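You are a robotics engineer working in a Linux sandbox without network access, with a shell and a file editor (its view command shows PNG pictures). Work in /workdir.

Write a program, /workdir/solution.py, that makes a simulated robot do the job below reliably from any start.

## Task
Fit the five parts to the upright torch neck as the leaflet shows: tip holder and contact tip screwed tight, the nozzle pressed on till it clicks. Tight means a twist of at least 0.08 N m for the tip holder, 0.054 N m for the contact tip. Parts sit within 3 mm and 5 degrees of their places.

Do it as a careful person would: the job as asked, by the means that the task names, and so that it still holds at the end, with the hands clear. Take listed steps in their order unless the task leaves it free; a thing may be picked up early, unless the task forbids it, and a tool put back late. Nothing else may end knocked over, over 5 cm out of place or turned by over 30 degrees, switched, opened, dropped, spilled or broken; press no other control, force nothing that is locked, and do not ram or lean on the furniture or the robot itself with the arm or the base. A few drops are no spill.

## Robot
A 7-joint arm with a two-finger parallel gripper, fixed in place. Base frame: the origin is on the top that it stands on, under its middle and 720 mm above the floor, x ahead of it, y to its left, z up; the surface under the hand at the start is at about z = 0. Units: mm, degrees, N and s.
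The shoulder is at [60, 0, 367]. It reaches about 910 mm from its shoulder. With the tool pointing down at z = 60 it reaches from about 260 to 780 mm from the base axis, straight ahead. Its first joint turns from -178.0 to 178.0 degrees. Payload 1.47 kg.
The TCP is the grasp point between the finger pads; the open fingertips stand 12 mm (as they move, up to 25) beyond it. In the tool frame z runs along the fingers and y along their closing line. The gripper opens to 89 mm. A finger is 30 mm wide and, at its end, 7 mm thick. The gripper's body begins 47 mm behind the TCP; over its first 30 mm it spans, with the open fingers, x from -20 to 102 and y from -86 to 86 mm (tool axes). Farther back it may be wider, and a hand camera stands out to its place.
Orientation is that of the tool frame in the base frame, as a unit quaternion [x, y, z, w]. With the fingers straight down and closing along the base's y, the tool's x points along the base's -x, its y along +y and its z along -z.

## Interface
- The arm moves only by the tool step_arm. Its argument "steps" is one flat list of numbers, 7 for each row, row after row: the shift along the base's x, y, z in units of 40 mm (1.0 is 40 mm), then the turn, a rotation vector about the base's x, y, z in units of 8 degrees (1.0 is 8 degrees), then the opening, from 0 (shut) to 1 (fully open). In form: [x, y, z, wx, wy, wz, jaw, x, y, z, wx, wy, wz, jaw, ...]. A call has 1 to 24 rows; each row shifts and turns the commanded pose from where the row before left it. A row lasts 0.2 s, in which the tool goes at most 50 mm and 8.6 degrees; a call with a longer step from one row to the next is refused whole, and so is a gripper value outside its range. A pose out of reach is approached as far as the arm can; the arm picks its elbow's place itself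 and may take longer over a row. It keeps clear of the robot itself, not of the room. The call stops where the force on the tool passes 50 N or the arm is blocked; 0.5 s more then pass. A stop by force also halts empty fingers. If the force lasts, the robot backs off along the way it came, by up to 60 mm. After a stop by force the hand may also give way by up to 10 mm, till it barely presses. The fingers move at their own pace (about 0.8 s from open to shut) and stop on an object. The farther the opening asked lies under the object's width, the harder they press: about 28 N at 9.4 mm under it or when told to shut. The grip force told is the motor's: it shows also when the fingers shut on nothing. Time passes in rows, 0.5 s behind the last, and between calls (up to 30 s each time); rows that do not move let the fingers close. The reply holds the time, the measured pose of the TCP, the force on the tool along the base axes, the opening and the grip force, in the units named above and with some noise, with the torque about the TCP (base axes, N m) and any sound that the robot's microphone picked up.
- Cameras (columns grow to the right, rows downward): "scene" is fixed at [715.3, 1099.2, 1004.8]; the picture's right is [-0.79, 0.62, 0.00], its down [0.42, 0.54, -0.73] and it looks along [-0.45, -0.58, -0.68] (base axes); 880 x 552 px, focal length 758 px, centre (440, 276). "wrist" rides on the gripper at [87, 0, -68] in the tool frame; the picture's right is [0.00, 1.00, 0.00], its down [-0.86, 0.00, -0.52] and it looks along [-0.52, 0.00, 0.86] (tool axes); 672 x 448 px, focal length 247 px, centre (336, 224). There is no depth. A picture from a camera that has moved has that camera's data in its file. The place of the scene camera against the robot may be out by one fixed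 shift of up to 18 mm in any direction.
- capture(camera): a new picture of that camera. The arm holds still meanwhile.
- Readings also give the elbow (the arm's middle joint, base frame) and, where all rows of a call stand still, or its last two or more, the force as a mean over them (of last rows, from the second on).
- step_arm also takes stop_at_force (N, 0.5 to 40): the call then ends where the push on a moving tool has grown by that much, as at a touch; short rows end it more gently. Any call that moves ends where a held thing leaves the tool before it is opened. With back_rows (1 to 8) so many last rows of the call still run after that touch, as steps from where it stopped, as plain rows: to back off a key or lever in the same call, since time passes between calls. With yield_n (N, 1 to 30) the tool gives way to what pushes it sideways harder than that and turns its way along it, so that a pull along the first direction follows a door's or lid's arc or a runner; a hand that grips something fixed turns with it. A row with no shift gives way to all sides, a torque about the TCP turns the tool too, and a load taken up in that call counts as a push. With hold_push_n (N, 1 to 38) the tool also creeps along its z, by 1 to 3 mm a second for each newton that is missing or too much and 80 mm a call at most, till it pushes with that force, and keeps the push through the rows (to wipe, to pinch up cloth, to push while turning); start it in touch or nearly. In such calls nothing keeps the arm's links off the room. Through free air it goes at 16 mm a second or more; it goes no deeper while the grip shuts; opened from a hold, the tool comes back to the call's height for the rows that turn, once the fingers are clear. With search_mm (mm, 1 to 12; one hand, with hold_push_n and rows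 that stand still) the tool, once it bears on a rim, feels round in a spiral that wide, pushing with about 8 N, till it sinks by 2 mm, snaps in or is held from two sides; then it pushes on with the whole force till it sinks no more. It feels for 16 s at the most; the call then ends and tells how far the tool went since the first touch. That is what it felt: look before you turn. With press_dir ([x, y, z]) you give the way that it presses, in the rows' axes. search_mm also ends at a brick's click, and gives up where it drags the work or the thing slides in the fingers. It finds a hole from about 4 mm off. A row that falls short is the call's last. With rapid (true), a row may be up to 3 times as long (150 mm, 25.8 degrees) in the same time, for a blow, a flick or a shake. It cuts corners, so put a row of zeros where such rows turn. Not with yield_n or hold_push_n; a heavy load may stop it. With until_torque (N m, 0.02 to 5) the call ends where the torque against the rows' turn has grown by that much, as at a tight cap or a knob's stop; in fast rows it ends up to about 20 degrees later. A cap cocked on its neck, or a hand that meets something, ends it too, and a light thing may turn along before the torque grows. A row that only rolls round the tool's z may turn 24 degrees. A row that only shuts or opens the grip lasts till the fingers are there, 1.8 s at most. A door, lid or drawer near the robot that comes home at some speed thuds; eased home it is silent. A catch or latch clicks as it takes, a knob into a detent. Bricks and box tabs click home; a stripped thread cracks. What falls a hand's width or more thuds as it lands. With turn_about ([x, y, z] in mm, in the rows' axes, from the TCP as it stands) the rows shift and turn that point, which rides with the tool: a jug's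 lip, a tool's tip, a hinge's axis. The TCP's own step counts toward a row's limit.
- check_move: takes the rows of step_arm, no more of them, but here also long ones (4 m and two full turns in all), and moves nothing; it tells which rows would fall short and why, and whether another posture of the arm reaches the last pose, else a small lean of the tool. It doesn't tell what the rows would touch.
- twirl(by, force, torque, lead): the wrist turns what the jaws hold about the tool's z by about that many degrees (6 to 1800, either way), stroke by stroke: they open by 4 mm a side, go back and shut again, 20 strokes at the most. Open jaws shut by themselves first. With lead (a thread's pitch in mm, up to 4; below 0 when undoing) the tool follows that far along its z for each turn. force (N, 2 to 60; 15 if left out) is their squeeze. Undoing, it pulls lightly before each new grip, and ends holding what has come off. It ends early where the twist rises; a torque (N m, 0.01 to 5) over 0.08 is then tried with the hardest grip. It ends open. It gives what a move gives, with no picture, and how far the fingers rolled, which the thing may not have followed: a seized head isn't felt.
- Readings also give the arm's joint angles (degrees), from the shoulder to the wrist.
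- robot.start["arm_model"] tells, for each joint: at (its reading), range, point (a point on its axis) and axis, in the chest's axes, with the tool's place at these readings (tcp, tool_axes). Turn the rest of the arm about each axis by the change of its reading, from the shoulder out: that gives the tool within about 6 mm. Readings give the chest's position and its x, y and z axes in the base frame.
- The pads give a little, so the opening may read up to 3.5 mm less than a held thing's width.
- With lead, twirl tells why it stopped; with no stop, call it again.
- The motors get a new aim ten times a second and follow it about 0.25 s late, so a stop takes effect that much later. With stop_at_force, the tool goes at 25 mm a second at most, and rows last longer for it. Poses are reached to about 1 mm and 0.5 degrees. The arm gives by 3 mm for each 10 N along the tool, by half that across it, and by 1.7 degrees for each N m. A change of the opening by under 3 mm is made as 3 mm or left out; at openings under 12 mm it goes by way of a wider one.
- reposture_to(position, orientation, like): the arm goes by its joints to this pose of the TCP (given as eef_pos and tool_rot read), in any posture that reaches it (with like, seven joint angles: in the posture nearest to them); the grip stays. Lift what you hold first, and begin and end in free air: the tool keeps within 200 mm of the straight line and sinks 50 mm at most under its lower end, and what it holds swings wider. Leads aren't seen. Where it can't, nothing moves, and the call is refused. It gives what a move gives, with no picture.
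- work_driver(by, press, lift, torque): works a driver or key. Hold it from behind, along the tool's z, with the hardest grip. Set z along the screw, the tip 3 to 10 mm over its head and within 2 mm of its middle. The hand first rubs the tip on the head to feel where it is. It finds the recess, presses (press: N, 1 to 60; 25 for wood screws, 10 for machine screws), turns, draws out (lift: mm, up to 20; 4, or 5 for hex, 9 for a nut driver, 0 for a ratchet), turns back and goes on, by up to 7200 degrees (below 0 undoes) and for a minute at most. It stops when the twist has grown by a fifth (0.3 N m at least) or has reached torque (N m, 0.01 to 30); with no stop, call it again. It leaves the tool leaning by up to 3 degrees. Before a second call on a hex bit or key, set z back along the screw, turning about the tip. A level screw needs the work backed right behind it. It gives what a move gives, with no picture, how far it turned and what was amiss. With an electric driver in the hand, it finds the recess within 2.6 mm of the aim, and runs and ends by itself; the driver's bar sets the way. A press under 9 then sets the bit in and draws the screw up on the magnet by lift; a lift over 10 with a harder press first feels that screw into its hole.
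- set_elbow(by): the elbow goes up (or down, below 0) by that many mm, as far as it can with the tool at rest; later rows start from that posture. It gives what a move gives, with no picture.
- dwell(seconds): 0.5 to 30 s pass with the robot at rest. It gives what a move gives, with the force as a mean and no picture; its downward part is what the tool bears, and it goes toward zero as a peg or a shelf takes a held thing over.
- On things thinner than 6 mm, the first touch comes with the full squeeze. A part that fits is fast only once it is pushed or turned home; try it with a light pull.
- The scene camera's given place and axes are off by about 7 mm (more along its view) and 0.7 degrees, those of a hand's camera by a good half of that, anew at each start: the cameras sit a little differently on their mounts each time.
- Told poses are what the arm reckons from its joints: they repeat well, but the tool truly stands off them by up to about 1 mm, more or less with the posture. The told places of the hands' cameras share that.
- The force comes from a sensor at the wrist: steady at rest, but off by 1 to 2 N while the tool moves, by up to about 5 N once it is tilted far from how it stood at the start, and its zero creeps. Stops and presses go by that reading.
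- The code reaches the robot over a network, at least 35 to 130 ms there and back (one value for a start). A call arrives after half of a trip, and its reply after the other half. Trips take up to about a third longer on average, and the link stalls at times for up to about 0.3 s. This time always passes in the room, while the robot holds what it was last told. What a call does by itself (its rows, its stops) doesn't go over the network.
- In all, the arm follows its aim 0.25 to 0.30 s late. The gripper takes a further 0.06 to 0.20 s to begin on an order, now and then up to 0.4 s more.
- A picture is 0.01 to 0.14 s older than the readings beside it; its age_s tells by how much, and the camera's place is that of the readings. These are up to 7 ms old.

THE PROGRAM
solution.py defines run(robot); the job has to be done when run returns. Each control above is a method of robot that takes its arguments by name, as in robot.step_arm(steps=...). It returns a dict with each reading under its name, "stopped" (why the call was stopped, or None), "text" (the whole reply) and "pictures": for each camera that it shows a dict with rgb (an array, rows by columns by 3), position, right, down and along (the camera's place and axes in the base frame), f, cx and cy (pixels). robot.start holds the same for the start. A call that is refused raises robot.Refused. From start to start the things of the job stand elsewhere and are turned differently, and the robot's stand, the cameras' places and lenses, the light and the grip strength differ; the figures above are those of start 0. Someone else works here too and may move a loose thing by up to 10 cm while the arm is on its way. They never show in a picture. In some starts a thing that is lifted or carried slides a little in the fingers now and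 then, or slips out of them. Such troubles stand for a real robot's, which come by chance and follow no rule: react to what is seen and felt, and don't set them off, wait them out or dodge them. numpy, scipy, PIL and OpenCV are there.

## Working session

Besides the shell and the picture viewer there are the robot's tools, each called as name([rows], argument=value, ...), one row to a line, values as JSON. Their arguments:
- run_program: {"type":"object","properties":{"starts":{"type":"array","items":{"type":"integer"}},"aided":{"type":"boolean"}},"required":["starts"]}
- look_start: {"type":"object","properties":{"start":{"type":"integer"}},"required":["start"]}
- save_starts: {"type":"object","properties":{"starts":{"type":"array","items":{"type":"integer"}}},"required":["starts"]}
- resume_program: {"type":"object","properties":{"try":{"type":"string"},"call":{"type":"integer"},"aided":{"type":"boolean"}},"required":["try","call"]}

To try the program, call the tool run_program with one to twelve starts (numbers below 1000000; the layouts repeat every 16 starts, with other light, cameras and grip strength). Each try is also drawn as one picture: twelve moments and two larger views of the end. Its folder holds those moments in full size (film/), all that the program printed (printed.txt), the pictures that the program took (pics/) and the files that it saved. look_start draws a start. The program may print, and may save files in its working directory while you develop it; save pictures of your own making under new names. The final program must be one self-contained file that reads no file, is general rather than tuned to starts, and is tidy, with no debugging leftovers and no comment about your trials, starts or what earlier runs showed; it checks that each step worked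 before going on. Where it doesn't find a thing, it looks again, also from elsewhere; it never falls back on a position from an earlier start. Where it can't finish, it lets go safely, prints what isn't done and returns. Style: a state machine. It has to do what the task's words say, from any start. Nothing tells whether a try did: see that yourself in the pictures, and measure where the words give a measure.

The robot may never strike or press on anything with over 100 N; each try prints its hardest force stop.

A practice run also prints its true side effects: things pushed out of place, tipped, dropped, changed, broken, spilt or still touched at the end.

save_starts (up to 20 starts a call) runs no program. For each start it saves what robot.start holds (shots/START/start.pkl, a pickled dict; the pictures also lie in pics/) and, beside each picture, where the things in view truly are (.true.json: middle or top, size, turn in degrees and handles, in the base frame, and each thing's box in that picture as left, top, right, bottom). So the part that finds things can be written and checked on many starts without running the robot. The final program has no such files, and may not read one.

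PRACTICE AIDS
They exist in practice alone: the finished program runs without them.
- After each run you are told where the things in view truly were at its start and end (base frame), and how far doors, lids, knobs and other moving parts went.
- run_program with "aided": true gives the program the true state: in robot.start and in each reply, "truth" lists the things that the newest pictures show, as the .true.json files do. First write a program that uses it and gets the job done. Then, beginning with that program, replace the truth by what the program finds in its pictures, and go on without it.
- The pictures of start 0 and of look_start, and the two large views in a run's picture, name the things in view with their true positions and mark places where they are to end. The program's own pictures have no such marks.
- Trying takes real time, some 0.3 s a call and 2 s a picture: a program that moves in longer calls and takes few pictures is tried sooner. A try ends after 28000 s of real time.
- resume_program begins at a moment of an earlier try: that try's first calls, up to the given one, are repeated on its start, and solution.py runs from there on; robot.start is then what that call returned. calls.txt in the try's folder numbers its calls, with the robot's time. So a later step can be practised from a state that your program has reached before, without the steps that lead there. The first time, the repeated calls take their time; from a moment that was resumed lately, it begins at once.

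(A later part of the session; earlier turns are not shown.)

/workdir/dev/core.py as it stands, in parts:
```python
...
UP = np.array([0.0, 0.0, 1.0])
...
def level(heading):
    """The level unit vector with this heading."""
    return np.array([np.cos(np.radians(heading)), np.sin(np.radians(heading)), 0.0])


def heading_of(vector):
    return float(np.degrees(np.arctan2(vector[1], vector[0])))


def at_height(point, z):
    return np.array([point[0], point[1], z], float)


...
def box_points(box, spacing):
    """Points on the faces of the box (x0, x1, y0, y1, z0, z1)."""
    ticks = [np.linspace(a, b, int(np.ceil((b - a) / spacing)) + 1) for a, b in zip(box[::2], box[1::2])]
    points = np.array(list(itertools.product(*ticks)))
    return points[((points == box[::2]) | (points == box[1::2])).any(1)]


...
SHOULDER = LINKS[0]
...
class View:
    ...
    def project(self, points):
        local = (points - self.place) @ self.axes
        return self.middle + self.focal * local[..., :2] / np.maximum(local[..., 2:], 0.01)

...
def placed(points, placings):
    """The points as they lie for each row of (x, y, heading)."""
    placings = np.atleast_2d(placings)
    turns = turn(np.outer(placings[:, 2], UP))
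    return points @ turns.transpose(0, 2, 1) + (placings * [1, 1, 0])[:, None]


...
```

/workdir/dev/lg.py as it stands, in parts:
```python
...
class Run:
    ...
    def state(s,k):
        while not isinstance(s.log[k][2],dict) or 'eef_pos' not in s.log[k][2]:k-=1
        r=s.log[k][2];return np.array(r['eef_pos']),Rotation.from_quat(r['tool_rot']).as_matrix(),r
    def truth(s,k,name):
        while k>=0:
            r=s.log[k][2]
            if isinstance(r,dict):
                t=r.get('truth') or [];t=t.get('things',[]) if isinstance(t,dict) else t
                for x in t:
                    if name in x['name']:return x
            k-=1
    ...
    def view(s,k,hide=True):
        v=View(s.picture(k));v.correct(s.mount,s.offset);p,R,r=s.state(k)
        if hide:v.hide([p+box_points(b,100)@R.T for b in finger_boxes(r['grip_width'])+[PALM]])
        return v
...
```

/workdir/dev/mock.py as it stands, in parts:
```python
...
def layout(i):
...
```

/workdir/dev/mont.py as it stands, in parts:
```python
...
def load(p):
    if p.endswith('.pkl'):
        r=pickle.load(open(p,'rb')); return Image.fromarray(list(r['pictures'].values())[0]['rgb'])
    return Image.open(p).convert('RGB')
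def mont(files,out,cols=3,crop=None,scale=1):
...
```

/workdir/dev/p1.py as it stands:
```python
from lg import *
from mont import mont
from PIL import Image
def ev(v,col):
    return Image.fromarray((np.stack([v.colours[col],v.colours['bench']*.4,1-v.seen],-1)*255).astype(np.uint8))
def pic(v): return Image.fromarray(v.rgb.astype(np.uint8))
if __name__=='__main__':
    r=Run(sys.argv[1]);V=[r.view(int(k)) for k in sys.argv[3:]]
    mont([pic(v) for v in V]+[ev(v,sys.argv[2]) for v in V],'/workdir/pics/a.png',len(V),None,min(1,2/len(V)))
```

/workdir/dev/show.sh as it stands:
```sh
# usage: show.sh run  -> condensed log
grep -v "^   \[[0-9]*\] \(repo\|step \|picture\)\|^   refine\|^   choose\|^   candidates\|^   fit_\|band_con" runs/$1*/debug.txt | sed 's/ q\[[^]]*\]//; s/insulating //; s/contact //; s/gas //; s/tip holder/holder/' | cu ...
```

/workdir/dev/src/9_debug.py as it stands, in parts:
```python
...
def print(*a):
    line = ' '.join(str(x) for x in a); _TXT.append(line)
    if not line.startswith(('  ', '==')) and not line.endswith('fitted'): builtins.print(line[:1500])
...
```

View /workdir/start0/pics/000_scene.png

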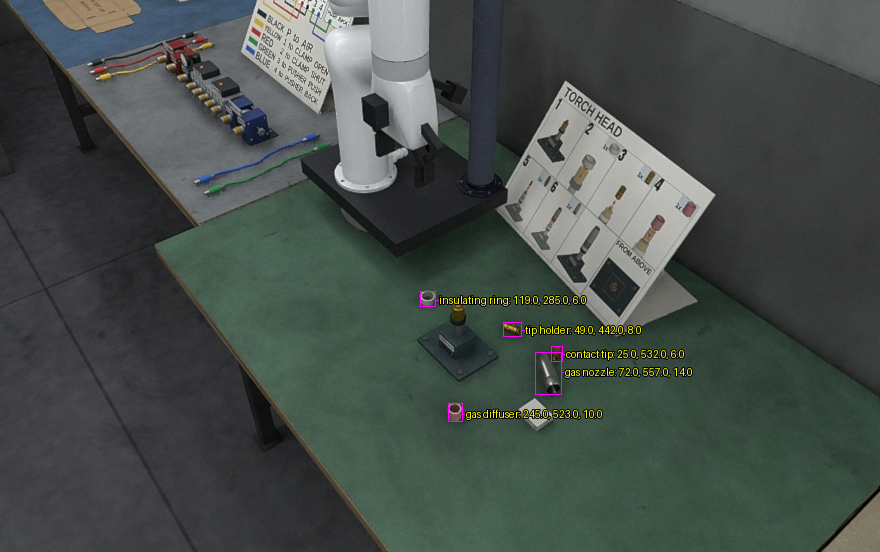

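```bash
cd /workdir; for s in 1 3; do echo "--- $s"; grep -n "^==\|candidates\|identify\|picture" runs/017_start$s/debug.txt | cut -c1-260 | head -70; done
```

```text
--- 1
1:== find_torch insulating ring held None truth ([280.0, 227.0, 6.0], 0)
2:   [1] picture 1
3:== measure_room insulating ring held None truth ([280.0, 227.0, 6.0], 0)
8:   [5] picture 2
12:   [8] picture 3
16:   [11] picture 4
20:   [14] picture 5
26:   [17] picture 6
30:   [20] picture 7
34:   [23] picture 8
38:   [26] picture 9
43:== search insulating ring held None truth ([280.0, 227.0, 6.0], 0)
47:   [29] picture 10
51:   [32] picture 11
55:   [35] picture 12
59:   [38] picture 13
60:   candidates ((0.52 P([623.72 258.26  14.  ] az60.0 el0.0)) (0.46 P([577.99 291.43  14.  ] az45.0 el0.0)) (0.41 P([560.25 303.51  14.  ] az135.0 el0.0)) (0.28 P([102.53 -13.14  14.  ] az165.0 el0.0)) (0.27 P([ 99.2  -15.19  14.  ] az90.0 el0.0)) (0.26 P([1
61:== inspect insulating ring held None truth ([280.0, 227.0, 6.0], 0)
65:   [41] picture 14
68:   identify (0.55 P([619.06 258.19  14.  ] az58.0 el0.0) 1.00) 0.0s
72:   [44] picture 15
75:   identify (0.43 P([638.23 242.78  14.  ] az149.2 el0.0) 1.00) 0.0s
79:   [47] picture 16
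82:   identify (0.53 P([651.51 233.06  14.  ] az59.0 el0.0) 1.00) 0.0s
83:== inspect insulating ring held None truth ([280.0, 227.0, 6.0], 0)
88:   [51] picture 17
91:   identify (0.49 P([570.86 281.43  14.  ] az133.7 el0.0) 1.00) 0.0s
95:   [54] picture 18
98:   identify (0.51 P([576.24 300.88  14.  ] az41.3 el0.0) 1.00) 0.0s
102:   [57] picture 19
105:   identify (0.52 P([580.96 293.3   14.  ] az132.6 el0.0) 1.00) 0.0s
106:== inspect insulating ring held None truth ([280.0, 227.0, 6.0], 0)
110:   [60] picture 20
113:   identify (0.52 P([564.91 308.05  14.  ] az136.1 el0.0) 1.00) 0.0s
117:   [63] picture 21
120:   identify (0.49 P([575.26 302.19  14.  ] az41.2 el0.0) 1.00) 0.0s
124:   [66] picture 22
127:   identify (0.53 P([566.34 307.7   14.  ] az137.1 el0.0) 1.00) 0.0s
128:== inspect insulating ring held None truth ([280.0, 227.0, 6.0], 0)
130:== recover insulating ring held None truth ([280.0, 227.0, 6.0], 0)
133:== search insulating ring held None truth ([280.0, 227.0, 6.0], 0)
137:   [71] picture 23
141:   [74] picture 24
145:   [77] picture 25
149:   [80] picture 26
153:   [83] picture 27
157:   [86] picture 28
161:   [89] picture 29
165:   [92] picture 30
166:   candidates ((0.62 P([621.69 258.36  14.  ] az45.0 el0.0)) (0.53 P([656.96 234.98  14.  ] az45.0 el0.0)) (0.49 P([572.47 283.11  14.  ] az120.0 el0.0)) (0.48 P([552.98 276.67  14.  ] az30.0 el0.0)) (0.48 P([572.25 285.94  14.  ] az60.0 el0.0)) (0.48 P([5
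167:== inspect insulating ring held None truth ([280.0, 227.0, 6.0], 0)
171:   [95] picture 31
174:   identify (0.61 P([621.81 257.09  14.  ] az40.1 el0.0) 1.00) 0.0s
175:== take insulating ring held None truth ([280.0, 227.0, 6.0], 0)
182:== recover insulating ring held None truth ([280.0, 227.0, 6.0], 0)
185:== search insulating ring held None truth ([280.0, 227.0, 6.0], 0)
189:   [100] picture 32
193:   [103] picture 33
197:   [106] picture 34
201:   [109] picture 35
202:   candidates ((0.53 P([626.34 257.75  14.  ] az60.0 el0.0)) (0.46 P([572.75 282.46  14.  ] az135.0 el0.0)) (0.28 P([ 92.6  -20.69   6.  ] az0.0 el90.0)) (0.27 P([ 93.25 -20.59   6.  ] az0.0 el90.0)) (0.27 P([ 91.94 -21.86   6.  ] az0.0 el90.0)) (0.26 P([1
203:== inspect insulating ring held None truth ([280.0, 227.0, 6.0], 0)
207:   [112] picture 36
210:   identify (0.55 P([611.39 262.26  14.  ] az66.0 el0.0) 1.00) 0.0s
214:   [115] picture 37
217:   identify (0.48 P([617.91 255.17  14.  ] az152.1 el0.0) 1.00) 0.0s
221:   [118] picture 38
224:   identify (0.54 P([612.38 262.74  14.  ] az64.2 el0.0) 1.00) 0.1s
225:== inspect insulating ring held None truth ([280.0, 227.0, 6.0], 0)
229:   [121] picture 39
--- 3
1:== find_torch insulating ring held None truth ([649.0, 402.0, 6.0], 0)
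2:   [1] picture 1
3:== measure_room insulating ring held None truth ([649.0, 402.0, 6.0], 0)
9:   [6] picture 2
13:   [9] picture 3
17:   [12] picture 4
21:   [15] picture 5
27:   [18] picture 6
31:   [21] picture 7
35:   [24] picture 8
39:   [27] picture 9
44:== search insulating ring held None truth ([649.0, 402.0, 6.0], 0)
48:   [30] picture 10
52:   [33] picture 11
56:   [36] picture 12
60:   [39] picture 13
61:   candidates ((0.68 P([642.48 397.98  14.  ] az15.0 el0.0)) (0.58 P([676.99 146.71   6.  ] az0.0 el90.0)) (0.57 P([621.11 165.94  14.  ] az60.0 el0.0)) (0.48 P([634.6  160.77   6.  ] az0.0 el90.0)) (0.47 P([356.79  77.35  14.  ] az135.0 el0.0)) (0.46 P([34
62:== inspect insulating ring held None truth ([649.0, 402.0, 6.0], 0)
66:   [42] picture 14
69:   identify (0.76 P([649.3  401.92   6.  ] az0.0 el90.0) 1.00) 0.0s
70:== take insulating ring held None truth ([649.0, 402.0, 6.0], 0)
75:   [46] picture 15
81:   [51] picture 16
83:== carry_to_torch insulating ring held P([ 0.11 -0.   20.7 ] az-180.0 el-89.9) truth ([649.0, 401.0, 51.0], 0)
89:   [57] picture 17
90:== slip_on insulating ring held P([ 0.11 -0.   20.7 ] az-180.0 el-89.9) truth ([483.0, 203.0, 136.0], 0)
95:== release insulating ring held P([ 0.11 -0.   20.7 ] az-180.0 el-89.9) truth ([483.0, 204.0, 91.0], 0)
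99:== confirm insulating ring held None truth ([483.0, 204.0, 91.0], 0)
101:   [66] picture 18
103:== search tip holder held None truth ([438.0, 20.0, 8.0], 90)
107:   [69] picture 19
111:   [72] picture 20
115:   [75] picture 21
119:   [78] picture 22
120:   candidates ((0.81 P([437.84  20.01   7.9 ] az75.0 el0.0)) (0.69 P([439.47  27.05  14.  ] az0.0 el90.0)) (0.65 P([437.92  18.16   7.9 ] az75.0 el0.0))) 0.1s
121:== inspect tip holder held None truth ([438.0, 20.0, 8.0], 90)
125:   [81] picture 23
129:   identify (0.90 P([438.49  20.24   7.9 ] az-109.2 el0.0) 3.72) 0.0s
130:== take tip holder held None truth ([438.0, 20.0, 8.0], 90)
135:   [85] picture 24
141:   [90] picture 25
143:== roll_over tip holder held P([-2.22  0.   22.67] az0.0 el-17.8) truth ([438.0, 20.0, 52.0], 90)
153:== inspect tip holder held None truth ([607.0, 271.0, 14.0], 0)
160:   [105] picture 26
164:   identify (0.86 P([606.98 271.6   14.  ] az0.0 el90.0) 5.06) 0.0s
165:== take tip holder held None truth ([607.0, 271.0, 14.0], 0)
170:   [109] picture 27
178:   [116] picture 28
180:== carry_to_torch tip holder held P([ 0.13 -0.   19.2 ] az180.0 el-89.8) truth ([606.0, 271.0, 59.0], 0)
186:   [122] picture 29
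187:== slip_on tip holder held P([ 0.13 -0.   19.2 ] az180.0 el-89.8) truth ([482.0, 203.0, 144.0], 0)
193:== screw tip holder held P([ 0.13 -0.   19.2 ] az180.0 el-89.8) truth ([483.0, 203.0, 130.0], 0)
201:== confirm tip holder held None truth ([483.0, 203.0, 125.0], 0)
203:   [136] picture 30
205:== search gas diffuser held None truth ([382.0, 276.0, 10.0], 0)
209:   [139] picture 31
213:   [142] picture 32
217:   [145] picture 33
221:   [148] picture 34
222:   candidates ((0.84 P([380.91 277.34  10.  ] az0.0 el90.0)) (0.73 P([381.89 277.01  10.  ] az0.0 el90.0))) 0.1s
223:== inspect gas diffuser held None truth ([382.0, 276.0, 10.0], 0)
227:   [151] picture 35
230:   identify (0.93 P([381.75 276.15  10.  ] az0.0 el90.0) 1.00) 0.0s
231:== take gas diffuser held None truth ([382.0, 276.0, 10.0], 0)
236:   [155] picture 36
244:   [162] picture 37
246:== carry_to_torch gas diffuser held P([-0.22 -0.   17.6 ] az-180.0 el-89.9) truth ([382.0, 276.0, 55.0], 0)
253:   [169] picture 38
254:== slip_on gas diffuser held P([-0.22 -0.   17.6 ] az-180.0 el-89.9) truth ([483.0, 203.0, 159.0], 0)
259:== release gas diffuser held P([-0.22 -0.   17.6 ] az-180.0 el-89.9) truth ([483.0, 203.0, 121.0], 0)
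```

```bash
cd /workdir; cat dev/mont.py dev/geo.py | head -80; ls runs/017_start3 runs/017_start3/pics | head -40; python - <<'E'
import json,glob
for i in range(16):
    f=glob.glob(f'/workdir/shots/{i}/pics/*scene*.true.json')[0]
    t=json.load(open(f)); t=t.get('things',t) if isinstance(t,dict) else t
    print(i,' '.join(f"{x['name'].split()[-1]}{[round(c) for c in x.get('centre',x.get('top',[]))]}t{x.get('tilt')}" for x in t))
E
```

```text
import sys,pickle,numpy as np
from PIL import Image,ImageDraw
def load(p):
    if p.endswith('.pkl'):
        r=pickle.load(open(p,'rb')); return Image.fromarray(list(r['pictures'].values())[0]['rgb'])
    return Image.open(p).convert('RGB')
def mont(files,out,cols=3,crop=None,scale=1):
    ims=[]
    for f in files:
        im=load(f) if isinstance(f,str) else f
        if crop: im=im.crop(crop)
        if scale!=1: im=im.resize((int(im.width*scale),int(im.height*scale)),Image.BICUBIC)
        if isinstance(f,str): ImageDraw.Draw(im).text((3,3),f.split('/')[-1],fill=(255,255,0))
        ims.append(im)
    w=max(i.width for i in ims);h=max(i.height for i in ims)
    W=Image.new('RGB',(w*cols,h*((len(ims)+cols-1)//cols)))
    for k,im in enumerate(ims): W.paste(im,((k%cols)*w,(k//cols)*h))
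    W.save(out)
import numpy as np, pickle, json
def ray(c,u,v):
    d=np.array(c['along'])+np.array(c['right'])*(u-c['cx'])/c['f']+np.array(c['down'])*(v-c['cy'])/c['f']
    return d/np.linalg.norm(d)
def onz(c,u,v,z=0):
    d=ray(c,u,v);p=np.array(c['position']);return p+d*(z-p[2])/d[2]
def proj(c,P):
    q=np.array(P,float)-np.array(c['position']);z=q@np.array(c['along'])
    return np.stack([c['cx']+c['f']*(q@np.array(c['right']))/z,c['cy']+c['f']*(q@np.array(c['down']))/z],-1)
def start(i): return pickle.load(open(f'/workdir/shots/{i}/start.pkl','rb'))
def truth(i):
    T={}
    for c in ('scene','wrist'):
        for t in json.load(open(f'/workdir/shots/{i}/pics/000_{c}.true.json'))['things']: T[t['name']]=t
    return T
runs/017_start3:
calls.txt
debug.txt
film
film.png
log.pkl
pics
printed.txt
solution.py

runs/017_start3/pics:
000_scene.json
000_scene.png
000_wrist.json
000_wrist.png
001_scene.json
001_scene.png
007_wrist.json
007_wrist.png
010_wrist.json
010_wrist.png
014_wrist.json
014_wrist.png
017_wrist.json
017_wrist.png
021_wrist.json
021_wrist.png
024_wrist.json
024_wrist.png
028_wrist.json
028_wrist.png
031_wrist.json
031_wrist.png
035_wrist.json
035_wrist.png
038_wrist.json
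038_wrist.png
042_wrist.json
042_wrist.png
045_wrist.json
0 ring[119, 285, 6]t0 diffuser[245, 523, 10]t0 holder[49, 442, 8]t90 tip[25, 532, 6]t90 nozzle[72, 557, 14]t90
1 ring[280, 227, 6]t0 diffuser[568, 196, 10]t0 holder[224, 77, 8]t90 tip[312, 100, 6]t90 nozzle[633, 248, 14]t90 leaflet[211, 416, 133]t0
2 ring[324, 426, 6]t0 diffuser[560, 482, 10]t0 holder[423, 108, 8]t90 tip[225, 354, 6]t90 nozzle[663, 266, 14]t90 leaflet[504, -54, 133]t0
3 ring[649, 402, 6]t0 diffuser[382, 276, 10]t0 holder[438, 20, 8]t90 tip[367, 136, 6]t90 nozzle[639, 159, 14]t90 leaflet[680, -42, 133]t0
4 ring[526, 98, 6]t0 diffuser[386, 174, 10]t0 holder[406, 269, 8]t90 tip[394, 15, 6]t90 nozzle[636, 323, 14]t90 leaflet[687, -56, 133]t0
5 ring[521, -462, 6]t0 diffuser[297, -309, 10]t0 holder[459, -147, 8]t90 tip[341, -173, 6]t90 nozzle[437, -413, 14]t90
6 ring[449, -168, 6]t0 diffuser[362, -380, 10]t0 holder[496, -336, 8]t90 tip[396, -331, 8]t106 nozzle[278, -279, 14]t90
7 ring[206, 305, 6]t0 diffuser[264, 287, 10]t0 holder[294, 545, 8]t90 tip[332, 673, 6]t90 nozzle[311, 604, 14]t90
8 ring[115, 392, 6]t0 diffuser[278, 354, 10]t0 holder[211, 317, 8]t90 tip[162, 475, 6]t90 nozzle[239, 730, 14]t90 leaflet[-70, 542, 133]t0
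9 ring[375, 226, 6]t0 diffuser[204, 331, 10]t0 holder[314, 332, 8]t90 tip[433, 587, 6]t90 nozzle[332, 472, 14]t90
10 ring[320, 103, 6]t0 diffuser[323, 268, 10]t0 holder[443, 288, 8]t90 tip[539, 108, 6]t90 nozzle[733, 169, 14]t90
11 ring[222, 392, 6]t0 diffuser[431, 263, 10]t0 holder[469, 423, 8]t90 tip[396, 216, 6]t90 nozzle[415, 335, 14]t90 leaflet[448, 51, 133]t0
12 ring[481, -312, 6]t0 diffuser[702, -216, 10]t0 holder[377, 61, 8]t90 tip[379, -141, 6]t90 nozzle[382, -255, 14]t90 leaflet[219, -391, 133]t0
13 ring[520, -296, 6]t0 diffuser[592, -340, 10]t0 holder[339, -348, 8]t90 tip[383, -129, 6]t90 nozzle[658, -232, 14]t90
14 ring[442, 135, 6]t0 diffuser[267, 91, 10]t0 holder[509, 407, 8]t90 tip[623, 98, 6]t90 nozzle[429, 322, 14]t90 leaflet[244, 495, 133]t0
15 ring[487, 132, 6]t0 diffuser[589, 217, 10]t0 holder[352, 401, 8]t90 tip[422, 163, 6]t90 nozzle[537, 217, 14]t90
```

```bash
cd /workdir; grep -n "^==\|candidates\|identify\|picture" runs/017_start3/debug.txt | cut -c1-260 | sed -n 100,150p; cd dev; python - <<'E'
from p1 import *
# crops of ring (start 1) and standing nozzle (start 3)
def crop(v,P,col,half=45,z=3):
    u=v.project(np.array(P,float)).round().astype(int)
    a=pic(v).crop((u[0]-half,u[1]-half,u[0]+half,u[1]+half)).resize((half*2*z,half*2*z),Image.BICUBIC)
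    b=ev(v,col).crop((u[0]-half,u[1]-half,u[0]+half,u[1]+half)).resize((half*2*z,half*2*z),Image.NEAREST)
    return a,b
r=Run('017_start1')
C=[crop(r.view(k),[280,227,6],'white',22,7) for k in (29,32,35,38)]
mont([c[0] for c in C]+[c[1] for c in C],'/workdir/pics/a.png',4)
E
```

```text
377:   [256] picture 53
381:   [259] picture 54
385:   [262] picture 55
386:   candidates ((0.77 P([639.23 156.61  14.  ] az165.0 el0.0)) (0.76 P([640.03 157.47  14.  ] az165.0 el0.0)) (0.46 P([365.33  63.65  36.  ] az0.0 el90.0)) (0.42 P([357.32  77.6   36.  ] az0.0 el90.0)) (0.40 P([371.72  66.41  14.  ] az45.0 el0.0)) (0.24 P([
387:== inspect gas nozzle held None truth ([639.0, 159.0, 14.0], 90)
392:   [266] picture 56
395:   identify (0.90 P([639.98 158.65  14.  ] az161.5 el0.0) 5.43) 0.1s
396:== take gas nozzle held None truth ([639.0, 159.0, 14.0], 90)
401:   [270] picture 57
409:   [277] picture 58
411:== roll_over gas nozzle held P([ 5.97 -0.   13.51] az-0.0 el-18.2) truth ([638.0, 159.0, 57.0], 90)
423:== inspect gas nozzle held None truth ([635.0, 244.0, 36.0], 0)
429:   [293] picture 59
432:   identify (0.47 P([634.79 243.79  36.  ] az0.0 el90.0) 9.68) 0.1s
436:   [296] picture 60
439:   identify (0.39 P([623.71 247.11  36.  ] az0.0 el90.0) 1.20) 0.1s
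443:   [299] picture 61
446:   identify (0.39 P([624.77 231.56  36.  ] az0.0 el90.0) 0.14) 0.1s
447:== inspect gas nozzle held None truth ([635.0, 244.0, 36.0], 0)
449:== recover gas nozzle held None truth ([635.0, 244.0, 36.0], 0)
452:== search gas nozzle held None truth ([635.0, 244.0, 36.0], 0)
457:   [305] picture 62
461:   [308] picture 63
465:   [311] picture 64
469:   [314] picture 65
470:   candidates ((0.46 P([356.35  80.04  36.  ] az0.0 el90.0)) (0.42 P([355.92  79.9   36.  ] az0.0 el90.0)) (0.42 P([369.76  62.41  14.  ] az45.0 el0.0)) (0.41 P([372.3   66.34  14.  ] az45.0 el0.0)) (0.24 P([80.64 70.49 14.  ] az135.0 el0.0)) (0.23 P([80.9
471:== inspect gas nozzle held None truth ([635.0, 244.0, 36.0], 0)
476:   [318] picture 66
479:   identify (0.42 P([347.06  57.19  14.  ] az-134.8 el0.0) 0.95) 0.1s
484:   [322] picture 67
487:   identify (0.50 P([352.65  53.72  36.  ] az0.0 el90.0) 1.52) 0.1s
491:   [325] picture 68
494:   identify (0.43 P([354.9   52.58  14.  ] az-135.0 el0.0) 1.43) 0.1s
495:== inspect gas nozzle held None truth ([635.0, 244.0, 36.0], 0)
499:   [328] picture 69
502:   identify (0.42 P([348.32  58.51  14.  ] az-134.6 el0.0) 1.08) 0.1s
507:   [332] picture 70
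510:   identify (0.49 P([353.19  54.4   36.  ] az0.0 el90.0) 0.94) 0.1s
514:   [335] picture 71
517:   identify (0.43 P([356.77  53.72  14.  ] az-135.3 el0.0) 0.83) 0.1s
518:== inspect gas nozzle held None truth ([635.0, 244.0, 36.0], 0)
522:   [338] picture 72
525:   identify (0.43 P([356.66  52.68  14.  ] az-136.1 el0.0) 0.41) 0.1s
530:   [342] picture 73
533:   identify (0.42 P([354.98  52.27  36.  ] az0.0 el90.0) 3.44) 0.1s
537:   [345] picture 74
540:   identify (0.43 P([353.48  50.35  14.  ] az-135.0 el0.0) 0.66) 0.1s
541:== inspect gas nozzle held None truth ([635.0, 244.0, 36.0], 0)
543:== recover gas nozzle held None truth ([635.0, 244.0, 36.0], 0)
546:== search gas nozzle held None truth ([635.0, 244.0, 36.0], 0)
551:   [351] picture 75
```

View /workdir/pics/a.png

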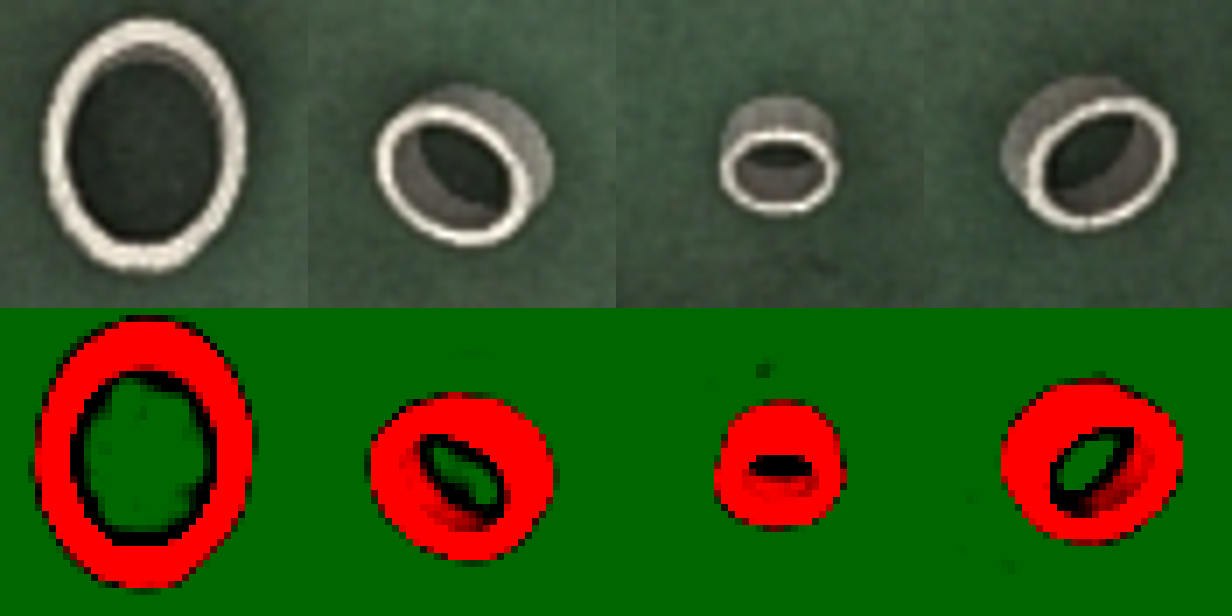

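```bash
cd /workdir; cat >> dev/p1.py <<'E'
def crop(v,P,col,half=45,z=3):
    u=v.project(np.array(P,float)).round().astype(int)
    a=pic(v).crop((u[0]-half,u[1]-half,u[0]+half,u[1]+half)).resize((int(half*2*z),)*2,Image.BICUBIC)
    b=ev(v,col).crop((u[0]-half,u[1]-half,u[0]+half,u[1]+half)).resize((int(half*2*z),)*2,Image.NEAREST)
    return a,b
E
cd dev; python - <<'E'
from p1 import *
r=Run('017_start3')
C=[crop(r.view(k),[635,244,36],'steel',h,120/h) for k,h in ((293,60),(296,60),(305,40),(308,40),(311,40))]
mont([c[0] for c in C]+[c[1] for c in C],'/workdir/pics/a.png',5)
E
cd ..; sh dev/show.sh 017_start6 230 | sed -n 1,60p
```

```text
== find_torch ring held None truth ([449.0, -168.0, 6.0], 0)
== measure_room ring held None truth ([449.0, -168.0, 6.0], 0)
   calibrate [-1.52  2.29 -1.82  0.32 -0.23 -0.12] 3.6s
== search ring held None truth ([449.0, -168.0, 6.0], 0)
== inspect ring held None truth ([449.0, -168.0, 6.0], 0)
   identify (0.51 P([ 448.2  -166.73    6.  ] az0.0 el90.0) 1.00) 0.0s
   identify (0.65 P([ 447.62 -166.61    6.  ] az0.0 el90.0) 1.00) 0.0s
== take ring held None truth ([449.0, -168.0, 6.0], 0)
   [55] stepG t73.4 [447.5,-167.2,33.5] F[-0.4,0.4,0.6] w46.1    
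   [56] stepG t75.9 [447.8,-167.3,27.3] F[-0.2,0.0,0.4] w46.1    
== carry_to_torch ring held P([-0.2 -0.  21.3] az-180.0 el-90.0) truth ([448.0, -168.0, 51.0], 0)
== slip_on ring held P([-0.2 -0.  21.3] az-180.0 el-90.0) truth ([415.0, -271.0, 137.0], 0)
   [68] stepG t88.6 [415.3,-269.7,141.1] F[-0.5,0.2,0.6] w27.2    
   [69] stepG t94.0 [415.6,-269.6,121.6] F[-0.5,-0.1,0.5] w27.2    
   [70] stepG t97.5 [415.6,-269.5,112.0] F[-0.4,0.0,0.6] w27.2   TOUCH 
== release ring held P([-0.2 -0.  21.3] az-180.0 el-90.0) truth ([416.0, -271.0, 91.0], 0)
== confirm ring held None truth ([416.0, -271.0, 91.0], 0)
ring: fitted
== search holder held None truth ([496.0, -336.0, 8.0], 90)
== inspect holder held None truth ([496.0, -336.0, 8.0], 90)
   identify (0.80 P([ 490.34 -336.76   14.  ] az0.0 el90.0) 2.63) 0.0s
== take holder held None truth ([496.0, -336.0, 8.0], 90)
   [97] stepG t135.9 [498.6,-333.4,39.8] F[-0.5,0.0,0.5] w33.2    
   [98] stepG t138.3 [498.3,-333.5,33.0] F[-0.1,-0.2,0.5] w33.2    
== carry_to_torch holder held P([ 0.45  0.   19.  ] az-0.0 el-89.9) truth ([496.0, -335.0, 53.0], 90)
== slip_on holder held P([ 0.45  0.   19.  ] az-0.0 el-89.9) truth ([413.0, -269.0, 137.0], 90)
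   [108] stepG t148.7 [415.1,-269.4,155.9] F[-0.4,-0.5,0.0] w13.9    
   [109] stepG t150.5 [415.1,-269.4,153.3] F[-0.2,-0.5,0.6] w13.9   TOUCH 
   [111] stepG t169.1 [412.7,-267.9,153.5] F[-0.1,0.0,0.5] w13.9   TOUCH 
   [116] stepG t174.4 [415.0,-269.8,155.9] F[-0.5,-0.6,-0.3] w13.9    
   [117] stepG t176.2 [415.0,-269.7,153.5] F[-0.2,-0.3,0.3] w13.9   TOUCH 
   [119] stepG t194.9 [418.8,-272.2,153.5] F[-0.6,-0.9,0.7] w13.9   TOUCH 
   [124] stepG t200.2 [414.2,-268.7,155.7] F[-0.2,-0.6,-0.1] w13.9    
   [125] stepG t201.9 [414.4,-268.9,153.6] F[0.1,-0.5,0.7] w13.9   TOUCH 
   [127] stepG t220.5 [418.2,-272.6,153.4] F[0.3,-0.3,0.6] w13.9   TOUCH 
holder: it does not go onto the torch
== recover holder held P([ 0.45  0.   19.  ] az-0.0 el-89.9) truth ([416.0, -272.0, 133.0], 90)
== move_aside holder held P([ 0.45  0.   19.  ] az-0.0 el-89.9) truth ([415.0, -272.0, 158.0], 90)
holder: a swing was cut short (the held thing left the tool; the commanded pose is now the measured one)
== recover holder held P([ 0.45  0.   19.  ] az-0.0 el-89.9) truth ([478.0, -173.0, 8.0], 90)
== search holder held None truth ([478.0, -184.0, 8.0], 90)
== inspect holder held None truth ([478.0, -184.0, 8.0], 90)
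   identify (0.89 P([ 477.86 -182.44    7.9 ] az179.2 el0.0) 4.83) 0.0s
== take holder held None truth ([478.0, -184.0, 8.0], 90)
   [160] stepG t264.9 [468.8,-182.4,36.1] F[-0.4,0.0,-0.1] w34.0    
   [161] stepG t267.7 [468.2,-182.0,27.4] F[-0.1,-0.1,0.1] w34.0    
== roll_over holder held P([-2.93 -0.   21.7 ] az0.0 el-18.2) truth ([478.0, -184.0, 53.0], 90)
   [166] REFUSED reposture_to it found no way there; nothing moved [ -52.   59.    0.   93.   88.   70. -150.]
   [170] stepG t287.1 [578.0,-323.1,31.1] F[-0.3,-0.9,-1.6] w16.0    
   [171] stepG t290.2 [578.1,-323.0,25.1] F[-0.5,0.2,-0.4] w16.0   TOUCH 
== inspect holder held None truth ([596.0, -315.0, 14.0], 0)
   identify (0.85 P([ 595.69 -313.03   14.  ] az0.0 el90.0) 5.04) 0.0s
== take holder held None truth ([596.0, -315.0, 14.0], 0)
   [184] stepG t311.2 [595.6,-313.6,39.4] F[-0.2,-0.3,0.4] w34.0    
   [185] stepG t313.5 [595.5,-313.7,33.7] F[0.0,-0.6,0.6] w34.0    
== carry_to_torch holder held P([ 0.1 -0.  19.8] az180.0 el-89.8) truth ([595.0, -315.0, 58.0], 0)
== slip_on holder held P([ 0.1 -0.  19.8] az180.0 el-89.8) truth ([415.0, -271.0, 143.0], 0)
   [195] stepG t323.8 [415.2,-269.8,157.2] F[-0.6,-0.5,-0.1] w15.6    
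   [196] stepG t326.3 [415.5,-269.6,150.2] F[0.6,-0.6,0.4] w15.6   TOUCH 
== screw holder held P([ 0.1 -0.  19.8] az180.0 el-89.8) truth ([415.0, -271.0, 130.0], 0)
```

View /workdir/pics/a.png

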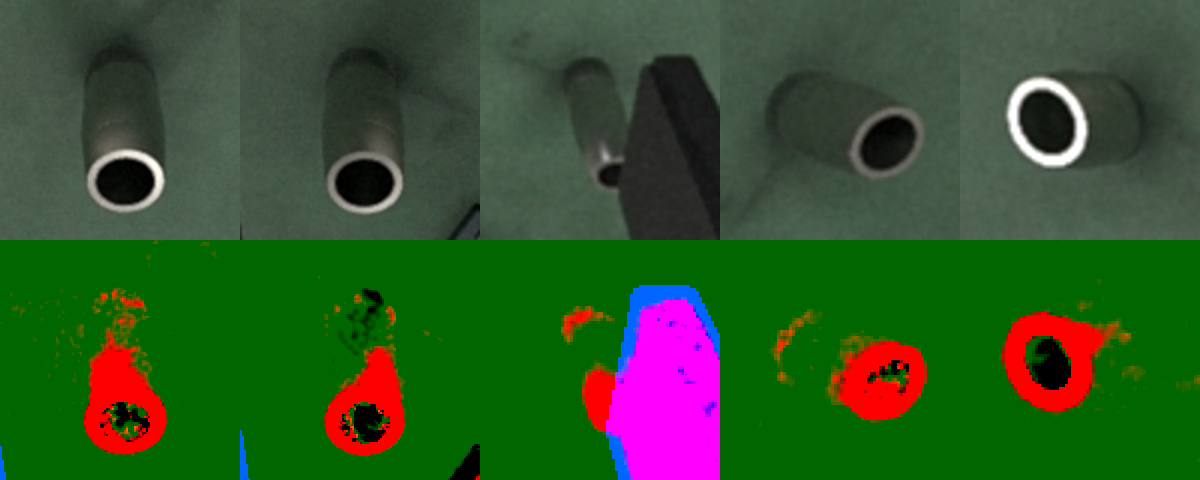

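```bash
cd /workdir; grep -v "^   refine\|band_con" runs/017_start6/debug.txt | sed 's/contact //' | awk '/== search tip held/{f=1} f' | cut -c1-210 | grep -v "repo \|picture\|choose Reach.* o60" | sed -n 1,60p; cd dev; python slides.py '01[67]*'
```

```text
== search tip held None truth ([396.0, -331.0, 8.0], 106)
   [252] step t476.4 [408.2,-220.3,249.5] F[-0.2,-0.1,-0.2] w60.0 q[-36,-5,4,136,0,49,-131]    
   [255] step t480.2 [464.6,-262.9,250.3] F[-0.4,0.2,0.5] w60.0 q[-35,8,2,121,0,52,-41]    
   [258] step t483.9 [422.2,-319.0,249.7] F[-0.4,0.0,0.3] w60.0 q[-40,8,-2,121,0,52,40]    
   [261] step t487.7 [365.4,-276.3,249.9] F[-0.3,0.0,0.7] w60.0 q[-38,-5,-4,136,0,49,130]    
   candidates ((0.80 P([ 395.2  -328.75    5.9 ] az30.0 el0.0))) 0.1s
== inspect tip held None truth ([396.0, -331.0, 8.0], 106)
   [265] step t492.7 [395.4,-328.9,80.1] F[-0.4,-0.4,0.3] w60.0 q[-45,27,1,128,-1,25,56]    
   identify (0.89 P([ 396.19 -329.19    6.31] az-146.9 el-0.9) 1.13) 0.1s
== take tip held None truth ([396.0, -331.0, 8.0], 106)
   choose None 0.0s
   choose Reach([ 387.1  -335.11   26.1 ] z[ 0.  0. -1.] o24 q[-46.  27.   0. 128.   0.  24. 101.]) 0.0s
   [268] step t496.0 [387.1,-335.4,76.2] F[-0.3,-0.1,0.1] w60.0 q[-46,27,1,128,-1,24,102]    
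   [269] step t497.7 [387.1,-335.4,76.2] F[-0.3,0.0,0.4] w24.0 q[-46,27,1,128,-1,24,102]    
tip: it has shifted toward something else
== recover tip held None truth ([396.0, -331.0, 8.0], 106)
   [271] step t499.2 [387.1,-335.4,76.2] F[-0.2,-0.1,0.3] w24.0 q[-46,27,1,128,-1,24,102]    
   [272] step t500.3 [387.3,-335.3,110.1] F[-0.2,-0.4,0.4] w24.0 q[-46,22,0,129,-1,29,102]    
== search tip held None truth ([396.0, -331.0, 8.0], 106)
   [273] step t501.9 [387.3,-335.3,109.9] F[-0.3,-0.4,0.6] w60.0 q[-46,22,0,129,-1,29,102]    
   [276] step t505.6 [365.7,-276.3,249.5] F[-0.3,-0.3,0.5] w60.0 q[-42,-5,0,136,0,49,130]    
   [279] step t509.4 [422.0,-319.0,249.9] F[0.0,-0.2,0.2] w60.0 q[-41,8,-1,121,0,52,41]    
   [282] step t513.1 [465.0,-262.7,249.8] F[0.0,-0.4,0.2] w60.0 q[-34,8,1,121,0,52,-40]    
   [285] step t516.9 [408.3,-219.8,249.7] F[-0.2,-0.2,0.5] w60.0 q[-33,-5,1,136,0,49,-130]    
   candidates ((0.77 P([ 395.21 -328.76    5.9 ] az30.0 el0.0))) 0.1s
== inspect tip held None truth ([396.0, -331.0, 8.0], 106)
   [289] step t524.4 [395.5,-328.6,80.2] F[-0.2,0.1,0.1] w60.0 q[-44,27,-1,128,1,25,55]    
   identify (0.87 P([ 396.03 -329.27    6.49] az-147.0 el-1.6) 0.76) 0.1s
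   [294] step t531.5 [351.0,-329.2,80.0] F[-0.1,-0.5,0.7] w60.0 q[-49,23,0,135,0,22,-48]    
   identify (0.89 P([ 396.23 -329.64    5.68] az-151.4 el-1.1) 0.79) 0.1s
   [299] step t538.5 [396.2,-329.4,79.8] F[0.0,0.0,0.5] w60.0 q[-43,27,-1,128,1,25,54]    
   identify (0.89 P([ 395.99 -329.07    6.25] az-146.7 el-0.4) 0.74) 0.1s
== inspect tip held None truth ([396.0, -331.0, 8.0], 106)
tip: not found
== recover tip held None truth ([396.0, -331.0, 8.0], 106)
   [301] step t539.9 [396.2,-329.4,79.7] F[0.0,-0.1,0.5] w60.0 q[-43,27,-1,128,1,25,54]    
   [302] step t541.0 [396.1,-329.3,110.0] F[-0.2,0.1,0.4] w60.0 q[-43,22,-2,128,1,29,54]    
== search tip held None truth ([396.0, -331.0, 8.0], 106)
   [305] step t544.9 [373.0,-296.5,250.0] F[-0.2,-0.2,0.4] w60.0 q[-41,-2,-2,132,0,49,104]    
   [308] step t548.6 [442.1,-311.1,250.0] F[-0.3,-0.2,0.7] w60.0 q[-40,9,1,119,0,52,18]    
   [311] step t552.3 [457.5,-242.6,249.8] F[-0.2,-0.3,0.6] w60.0 q[-39,5,8,125,-1,50,-64]    
   [314] step t556.2 [388.4,-227.4,250.0] F[-0.2,0.1,0.6] w60.0 q[-38,-7,3,139,0,49,-158]    
   [317] step t560.3 [518.2,-134.2,299.6] F[-0.4,0.0,0.6] w60.0 q[-28,3,12,118,-1,59,-134]    
   [320] step t564.1 [518.2,-133.9,300.0] F[-0.5,0.3,1.0] w60.0 q[-25,3,9,118,-1,59,-44]    
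   [323] step t567.9 [518.3,-134.4,299.7] F[-0.2,0.3,0.7] w60.0 q[-22,3,6,118,0,59,45]    
   [326] step t571.8 [517.7,-134.0,300.4] F[-0.2,0.1,0.5] w60.0 q[-19,3,3,118,0,59,135]    
   candidates ((0.81 P([ 396.45 -331.42    5.9 ] az15.0 el0.0))) 0.1s
== inspect tip held None truth ([396.0, -331.0, 8.0], 106)
   [330] step t577.1 [396.4,-332.0,80.0] F[-0.3,-0.1,0.6] w60.0 q[-42,27,-2,128,3,25,73]    
   identify (0.83 P([ 396.29 -329.18    6.19] az-148.2 el-0.1) 0.96) 0.1s
   [333] step t580.9 [427.0,-355.2,80.0] F[-0.4,-0.2,0.6] w60.0 q[-44,32,0,119,1,30,-5]    
   identify (0.89 P([ 395.18 -327.85    6.11] az-138.1 el0.0) 0.86) 0.1s
   [336] step t584.6 [395.5,-327.9,79.4] F[0.1,0.2,0.4] w60.0 q[-43,27,-1,128,1,25,75]    
   identify (0.85 P([ 396.33 -329.37    6.3 ] az-149.1 el-1.4) 0.92) 0.1s
== inspect tip held None truth ([396.0, -331.0, 8.0], 106)
tip: not found
== recover tip held None truth ([396.0, -331.0, 8.0], 106)
   [338] step t586.1 [395.4,-327.9,79.4] F[0.0,0.3,0.4] w60.0 q[-43,27,-1,128,1,25,75]    
   [339] step t587.1 [395.2,-327.5,110.5] F[0.0,0.2,0.2] w60.0 q[-42,22,-2,129,1,29,75]    
== search tip held None truth ([396.0, -331.0, 8.0], 106)
017_start1 
017_start2 ring@49 z20; hold@126 z22 LOST; hold@161 z23 LOST; hold@193 z19; hold@215 z22; hold@239 z19; diff@283 z18; cont@326 z24; cont@352 z18; cont@406 z19; nozz@450 z13 LOST; nozz@485 z13 LOST
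017_start3 ring@50 z21; hold@89 z23; hold@115 z19; diff@161 z18; cont@205 z24; cont@228 z18; nozz@276 z13
017_start4 ring@51 z21 SLID[-0. -0. -4.]; hold@92 z23; hold@118 z19; diff@166 z18; cont@208 z24; cont@232 z19 LOST; cont@264 z18; nozz@308 z12; nozz@331 z13
017_start5 ring@50 z21; hold@121 z24; hold@145 z19; diff@193 z18 SLID[-0. -0. -3.]; cont@240 z24 LOST; cont@276 z18; nozz@481 z14 LOST; nozz@515 z12; nozz@541 z14 LOST; nozz@573 z14
017_start6 ring@57 z21; hold@99 z25 LOST; hold@162 z22 SLID[ 2.  3. -0.]; hold@186 z20; diff@232 z18
017_start7 ring@70 z21; hold@133 z22; hold@159 z20; diff@208 z18; cont@251 z24; cont@278 z19; nozz@322 z13
017_start8 ring@52 z21; hold@94 z23; hold@120 z19 LOST; hold@151 z19; hold@174 z23; hold@197 z19; diff@245 z18; cont@292 z24; cont@317 z17; nozz@364 z13 LOST; nozz@420 z18; nozz@443 z13; nozz@466 z13; nozz@487 z13 LOST; nozz@517 z13 SLID[-2.  0.  1.]
```

```bash
cd /workdir/dev; cat > losses.py <<'E'
from lg import *
for d in sorted(glob.glob('/workdir/runs/'+sys.argv[1])):
    try:r=Run(os.path.basename(d))
    except Exception as e: continue
    grab=None
    for k,(n,a,rep) in enumerate(r.log):
        if n=='capture' or not isinstance(rep,dict) or k==0:continue
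        held=rep['grip_force']>10 and rep['grip_width']>5
        p,R,_=r.state(k)
        if held and grab is None:
            grab=(k,rep['t'],p,min(('ring','holder','diffuser','contact','nozzle'),key=lambda x:np.linalg.norm(np.array((r.truth(k,x) or {'centre':[9e9]*3})['centre'])-p)))
        lost='left the tool' in (rep['stopped'] or '')
        if grab and lost:
            p0,R0,r0=r.state(k-1);t0=r.truth(k-1,grab[3]);t1=r.truth(k,grab[3])
            later=[r.truth(min(k+j,len(r.log)-1),grab[3]) for j in (4,20)]
            print(os.path.basename(d),grab[3][:4],k,n[:4],f"dt {rep['t']-grab[1]:.1f} call {rep['t']-r0['t']:.1f} from",p0.round(),'to',p.round(),'| part',t0['centre'],t0['tilt'],'->',t1['centre'],t1['tilt'],[x['centre'] for x in later],'rolled',round(np.linalg.norm((np.array(later[1]['centre'])-p)[:2])))
        if not held: grab=None
E
python losses.py '01[789]*'; python - <<'E'
from lg import *
r=Run('017_start3');out=[]
for k,(n,a,rep) in enumerate(r.log[:300]):
    if n=='reposture_to' and isinstance(rep,dict):
        p0,_,r0=r.state(k-1);p,_,_=r.state(k)
        out.append((abs(np.array(rep['joint angles'])-r0['joint angles']).max().round(),np.linalg.norm(p-p0).round(),round(rep['t']-r0['t'],1)))
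print([tuple(float(y) for y in x) for x in sorted(out)])
E
```

```text
017_start2 hold 128 step dt 1.4 call 1.4 from [366. 185.  30.] to [366. 185.  80.] | part [369.0, 189.0, 8.0] 90 -> [372.0, 200.0, 8.0] 90 [[371.0, 199.0, 8.0], [371.0, 199.0, 8.0]] rolled 15
017_start2 hold 163 step dt 1.4 call 1.4 from [369. 196.  30.] to [369. 196.  79.] | part [371.0, 200.0, 8.0] 90 -> [439.0, 136.0, 8.0] 90 [[674.0, 86.0, 8.0], [674.0, 86.0, 8.0]] rolled 324
017_start2 nozz 489 repo dt 5.1 call 3.6 from [653. 278.  72.] to [588. 322.  74.] | part [655.0, 277.0, 58.0] 90 -> [575.0, 435.0, 14.0] 90 [[516.0, 924.0, -706.0], [516.0, 924.0, -706.0]] rolled 606
017_start4 cont 235 repo dt 3.1 call 1.5 from [691. 213.  81.] to [615. 224. 170.] | part [691.0, 214.0, 62.0] 0 -> [657.0, 223.0, 17.0] 0 [[657.0, 223.0, 17.0], [657.0, 223.0, 17.0]] rolled 42
017_start5 cont 247 step dt 11.8 call 2.0 from [ 542. -320.   68.] to [ 542. -320.   50.] | part [539.0, -343.0, 62.0] 0 -> [537.0, -345.0, 17.0] 0 [[537.0, -345.0, 17.0], [537.0, -345.0, 17.0]] rolled 26
017_start5 nozz 485 repo dt 5.2 call 3.9 from [ 438. -413.   74.] to [ 473. -365.  111.] | part [437.0, -413.0, 59.0] 90 -> [541.0, -318.0, 14.0] 90 [[598.0, -311.0, 14.0], [598.0, -311.0, 14.0]] rolled 136
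017_start5 nozz 543 step dt 1.4 call 1.4 from [ 567. -259.   29.] to [ 567. -259.   75.] | part [568.0, -259.0, 14.0] 90 -> [558.0, -258.0, 14.0] 90 [[558.0, -258.0, 14.0], [558.0, -258.0, 14.0]] rolled 9
017_start6 hold 132 repo dt 87.2 call 2.2 from [ 417. -272.  224.] to [ 483. -146.  118.] | part [415.0, -272.0, 198.0] 90 -> [478.0, -173.0, 8.0] 90 [[478.0, -184.0, 8.0], [478.0, -184.0, 8.0]] rolled 39
017_start8 hold 122 step dt 1.4 call 1.4 from [376. 450.  33.] to [376. 450.  78.] | part [375.0, 449.0, 14.0] 0 -> [358.0, 463.0, 8.0] 90 [[358.0, 463.0, 8.0], [358.0, 463.0, 8.0]] rolled 22
017_start8 nozz 367 repo dt 4.1 call 2.8 from [240. 732.  73.] to [242. 730. 109.] | part [238.0, 730.0, 58.0] 90 -> [289.0, 775.0, 14.0] 90 [[289.0, 775.0, 14.0], [289.0, 775.0, 14.0]] rolled 65
017_start8 nozz 489 step dt 1.4 call 1.4 from [434. 480.  29.] to [434. 480.  73.] | part [436.0, 481.0, 14.0] 90 -> [418.0, 471.0, 14.0] 90 [[412.0, 473.0, 14.0], [412.0, 473.0, 14.0]] rolled 23
[(4.0, 40.0, 0.9), (6.0, 40.0, 0.9), (6.0, 40.0, 1.0), (6.0, 41.0, 0.9), (7.0, 40.0, 1.0), (8.0, 40.0, 1.6), (10.0, 90.0, 1.8), (13.0, 90.0, 1.1), (14.0, 89.0, 1.9), (15.0, 91.0, 2.9), (16.0, 100.0, 5.1), (17.0, 90.0, 1.1), (19.0, 161.0, 3.3), (22.0, 161.0, 1.5), (23.0, 160.0, 1.3), (25.0, 91.0, 2.8), (26.0, 87.0, 1.7), (26.0, 177.0, 2.3), (27.0, 160.0, 1.3), (29.0, 188.0, 1.8), (30.0, 208.0, 2.2), (32.0, 251.0, 1.9), (33.0, 220.0, 2.1), (33.0, 250.0, 1.4), (34.0, 251.0, 1.5), (36.0, 6.0, 1.9), (36.0, 227.0, 3.3), (38.0, 199.0, 1.6), (40.0, 213.0, 1.8), (44.0, 250.0, 1.8), (59.0, 11.0, 2.3), (62.0, 121.0, 2.0), (69.0, 11.0, 2.5), (78.0, 2.0, 2.7), (81.0, 71.0, 2.5), (81.0, 71.0, 2.5), (81.0, 85.0, 2.5), (81.0, 255.0, 2.4), (81.0, 322.0, 3.1), (82.0, 70.0, 2.5), (82.0, 70.0, 2.5), (82.0, 71.0, 2.5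), (84.0, 128.0, 2.5), (84.0, 294.0, 2.5), (88.0, 85.0, 2.7), (88.0, 253.0, 3.0), (89.0, 1.0, 2.6), (89.0, 71.0, 2.6), (89.0, 71.0, 2.7), (89.0, 71.0, 2.7), (90.0, 1.0, 2.7), (90.0, 71.0, 2.6), (90.0, 71.0, 2.7), (90.0, 71.0, 2.7), (90.0, 71.0, 2.7), (90.0, 71.0, 2.7), (90.0, 72.0, 2.7), (90.0, 85.0, 2.6), (91.0, 1.0, 2.7), (91.0, 71.0, 2.7), (97.0, 106.0, 3.2), (103.0, 303.0, 3.6), (119.0, 318.0, 3.3), (121.0, 370.0, 3.3), (125.0, 3.0, 3.5), (125.0, 6.0, 3.5), (125.0, 11.0, 3.6), (128.0, 68.0, 3.4), (130.0, 88.0, 3.4), (130.0, 104.0, 3.4), (135.0, 70.0, 3.4), (135.0, 81.0, 3.5), (139.0, 8.0, 3.7)]
```

```bash
cd /workdir/dev; python - <<'E'
from mont import *
mont([f'/workdir/shots/{i}/pics/000_scene.png' for i in range(16)],'/workdir/pics/a.png',4,None,0.46)
from mock import *
for i in range(16):
    neck,plate,L,T,_=layout(i)
    if L is None: print(i,None);continue
    axes=[level(plate[2]+k*90) for k in range(4)]
    n=max(axes,key=lambda a:-a@level(L[2]))
    corners=placed(box_points((-96,96,-210,210,0,0),500),L)[0]
    print(i,'plate',plate.round(),'skew',round((L[2]+180-heading_of(n)+180)%360-180),'leaf far',((corners-neck)@n).max().round(),'leaf c',((at_height(L,0)-neck)@n).round(),'base',(-neck@n).round(),'shoulder',((SHOULDER-neck)@n).round(),'pole',((np.array([-85,165,0])-neck)@n).round(),'along',(-neck@np.cross(UP,n)).round(),'leaf along',((at_height(L,0)-neck)@np.cross(UP,n)).round())
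E
```

```text
0 plate [146. 422.  90.] skew -9 leaf far 494.0 leaf c 367.0 base 148.0 shoulder 88.0 pole 232.0 along 421.0 leaf along 32.0
1 plate [461. 171.  46.] skew 0 leaf far 448.0 leaf c 350.0 base 209.0 shoulder 166.0 pole 385.0 along 445.0 leaf along -0.0
2 plate [403. 255.  -2.] skew 6 leaf far 423.0 leaf c 306.0 base 267.0 shoulder 266.0 pole 105.0 along -395.0 leaf along 110.0
3 plate [505. 210.  46.] skew -4 leaf far 414.0 leaf c 302.0 base -213.0 shoulder -170.0 pole -389.0 along -504.0 leaf along -57.0
4 plate [500. 192.  45.] skew -13 leaf far 448.0 leaf c 308.0 base -216.0 shoulder -173.0 pole -393.0 along -490.0 leaf along -41.0
5 plate [ 416. -263.  134.] skew 4 leaf far 425.0 leaf c 315.0 base 119.0 shoulder 75.0 pole 66.0 along -478.0 leaf along 10.0
6 plate [ 429. -260.  136.] skew -8 leaf far 440.0 leaf c 315.0 base 113.0 shoulder 72.0 pole 55.0 along -489.0 leaf along -13.0
7 plate [215. 421.  90.] skew 16 leaf far 374.0 leaf c 223.0 base 217.0 shoulder 157.0 pole 301.0 along 420.0 leaf along -96.0
8 plate [268. 447.  90.] skew 12 leaf far 476.0 leaf c 337.0 base 272.0 shoulder 212.0 pole 355.0 along 445.0 leaf along -98.0
9 plate [272. 408.  93.] skew 23 leaf far 373.0 leaf c 202.0 base 293.0 shoulder 233.0 pole 369.0 along 394.0 leaf along 29.0
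10 plate [478. 208.  -2.] skew 10 leaf far 429.0 leaf c 299.0 base 220.0 shoulder 219.0 pole 58.0 along -473.0 leaf along 29.0
11 plate [340. 341.  47.] skew -10 leaf far 408.0 leaf c 277.0 base -16.0 shoulder 28.0 pole -191.0 along -481.0 leaf along -138.0
12 plate [ 495. -202.  134.] skew -4 leaf far 440.0 leaf c 330.0 base 218.0 shoulder 175.0 pole 165.0 along -489.0 leaf along -55.0
13 plate [ 486. -200.    2.] skew -3 leaf far 424.0 leaf c 317.0 base -215.0 shoulder -213.0 pole -383.0 along -479.0 leaf along 70.0
14 plate [446. 197.  44.] skew 1 leaf far 455.0 leaf c 355.0 base 168.0 shoulder 127.0 pole 346.0 along 458.0 leaf along -61.0
15 plate [454. 254.  -1.] skew 16 leaf far 448.0 leaf c 299.0 base 260.0 shoulder 259.0 pole 96.0 along -450.0 leaf along -37.0
```

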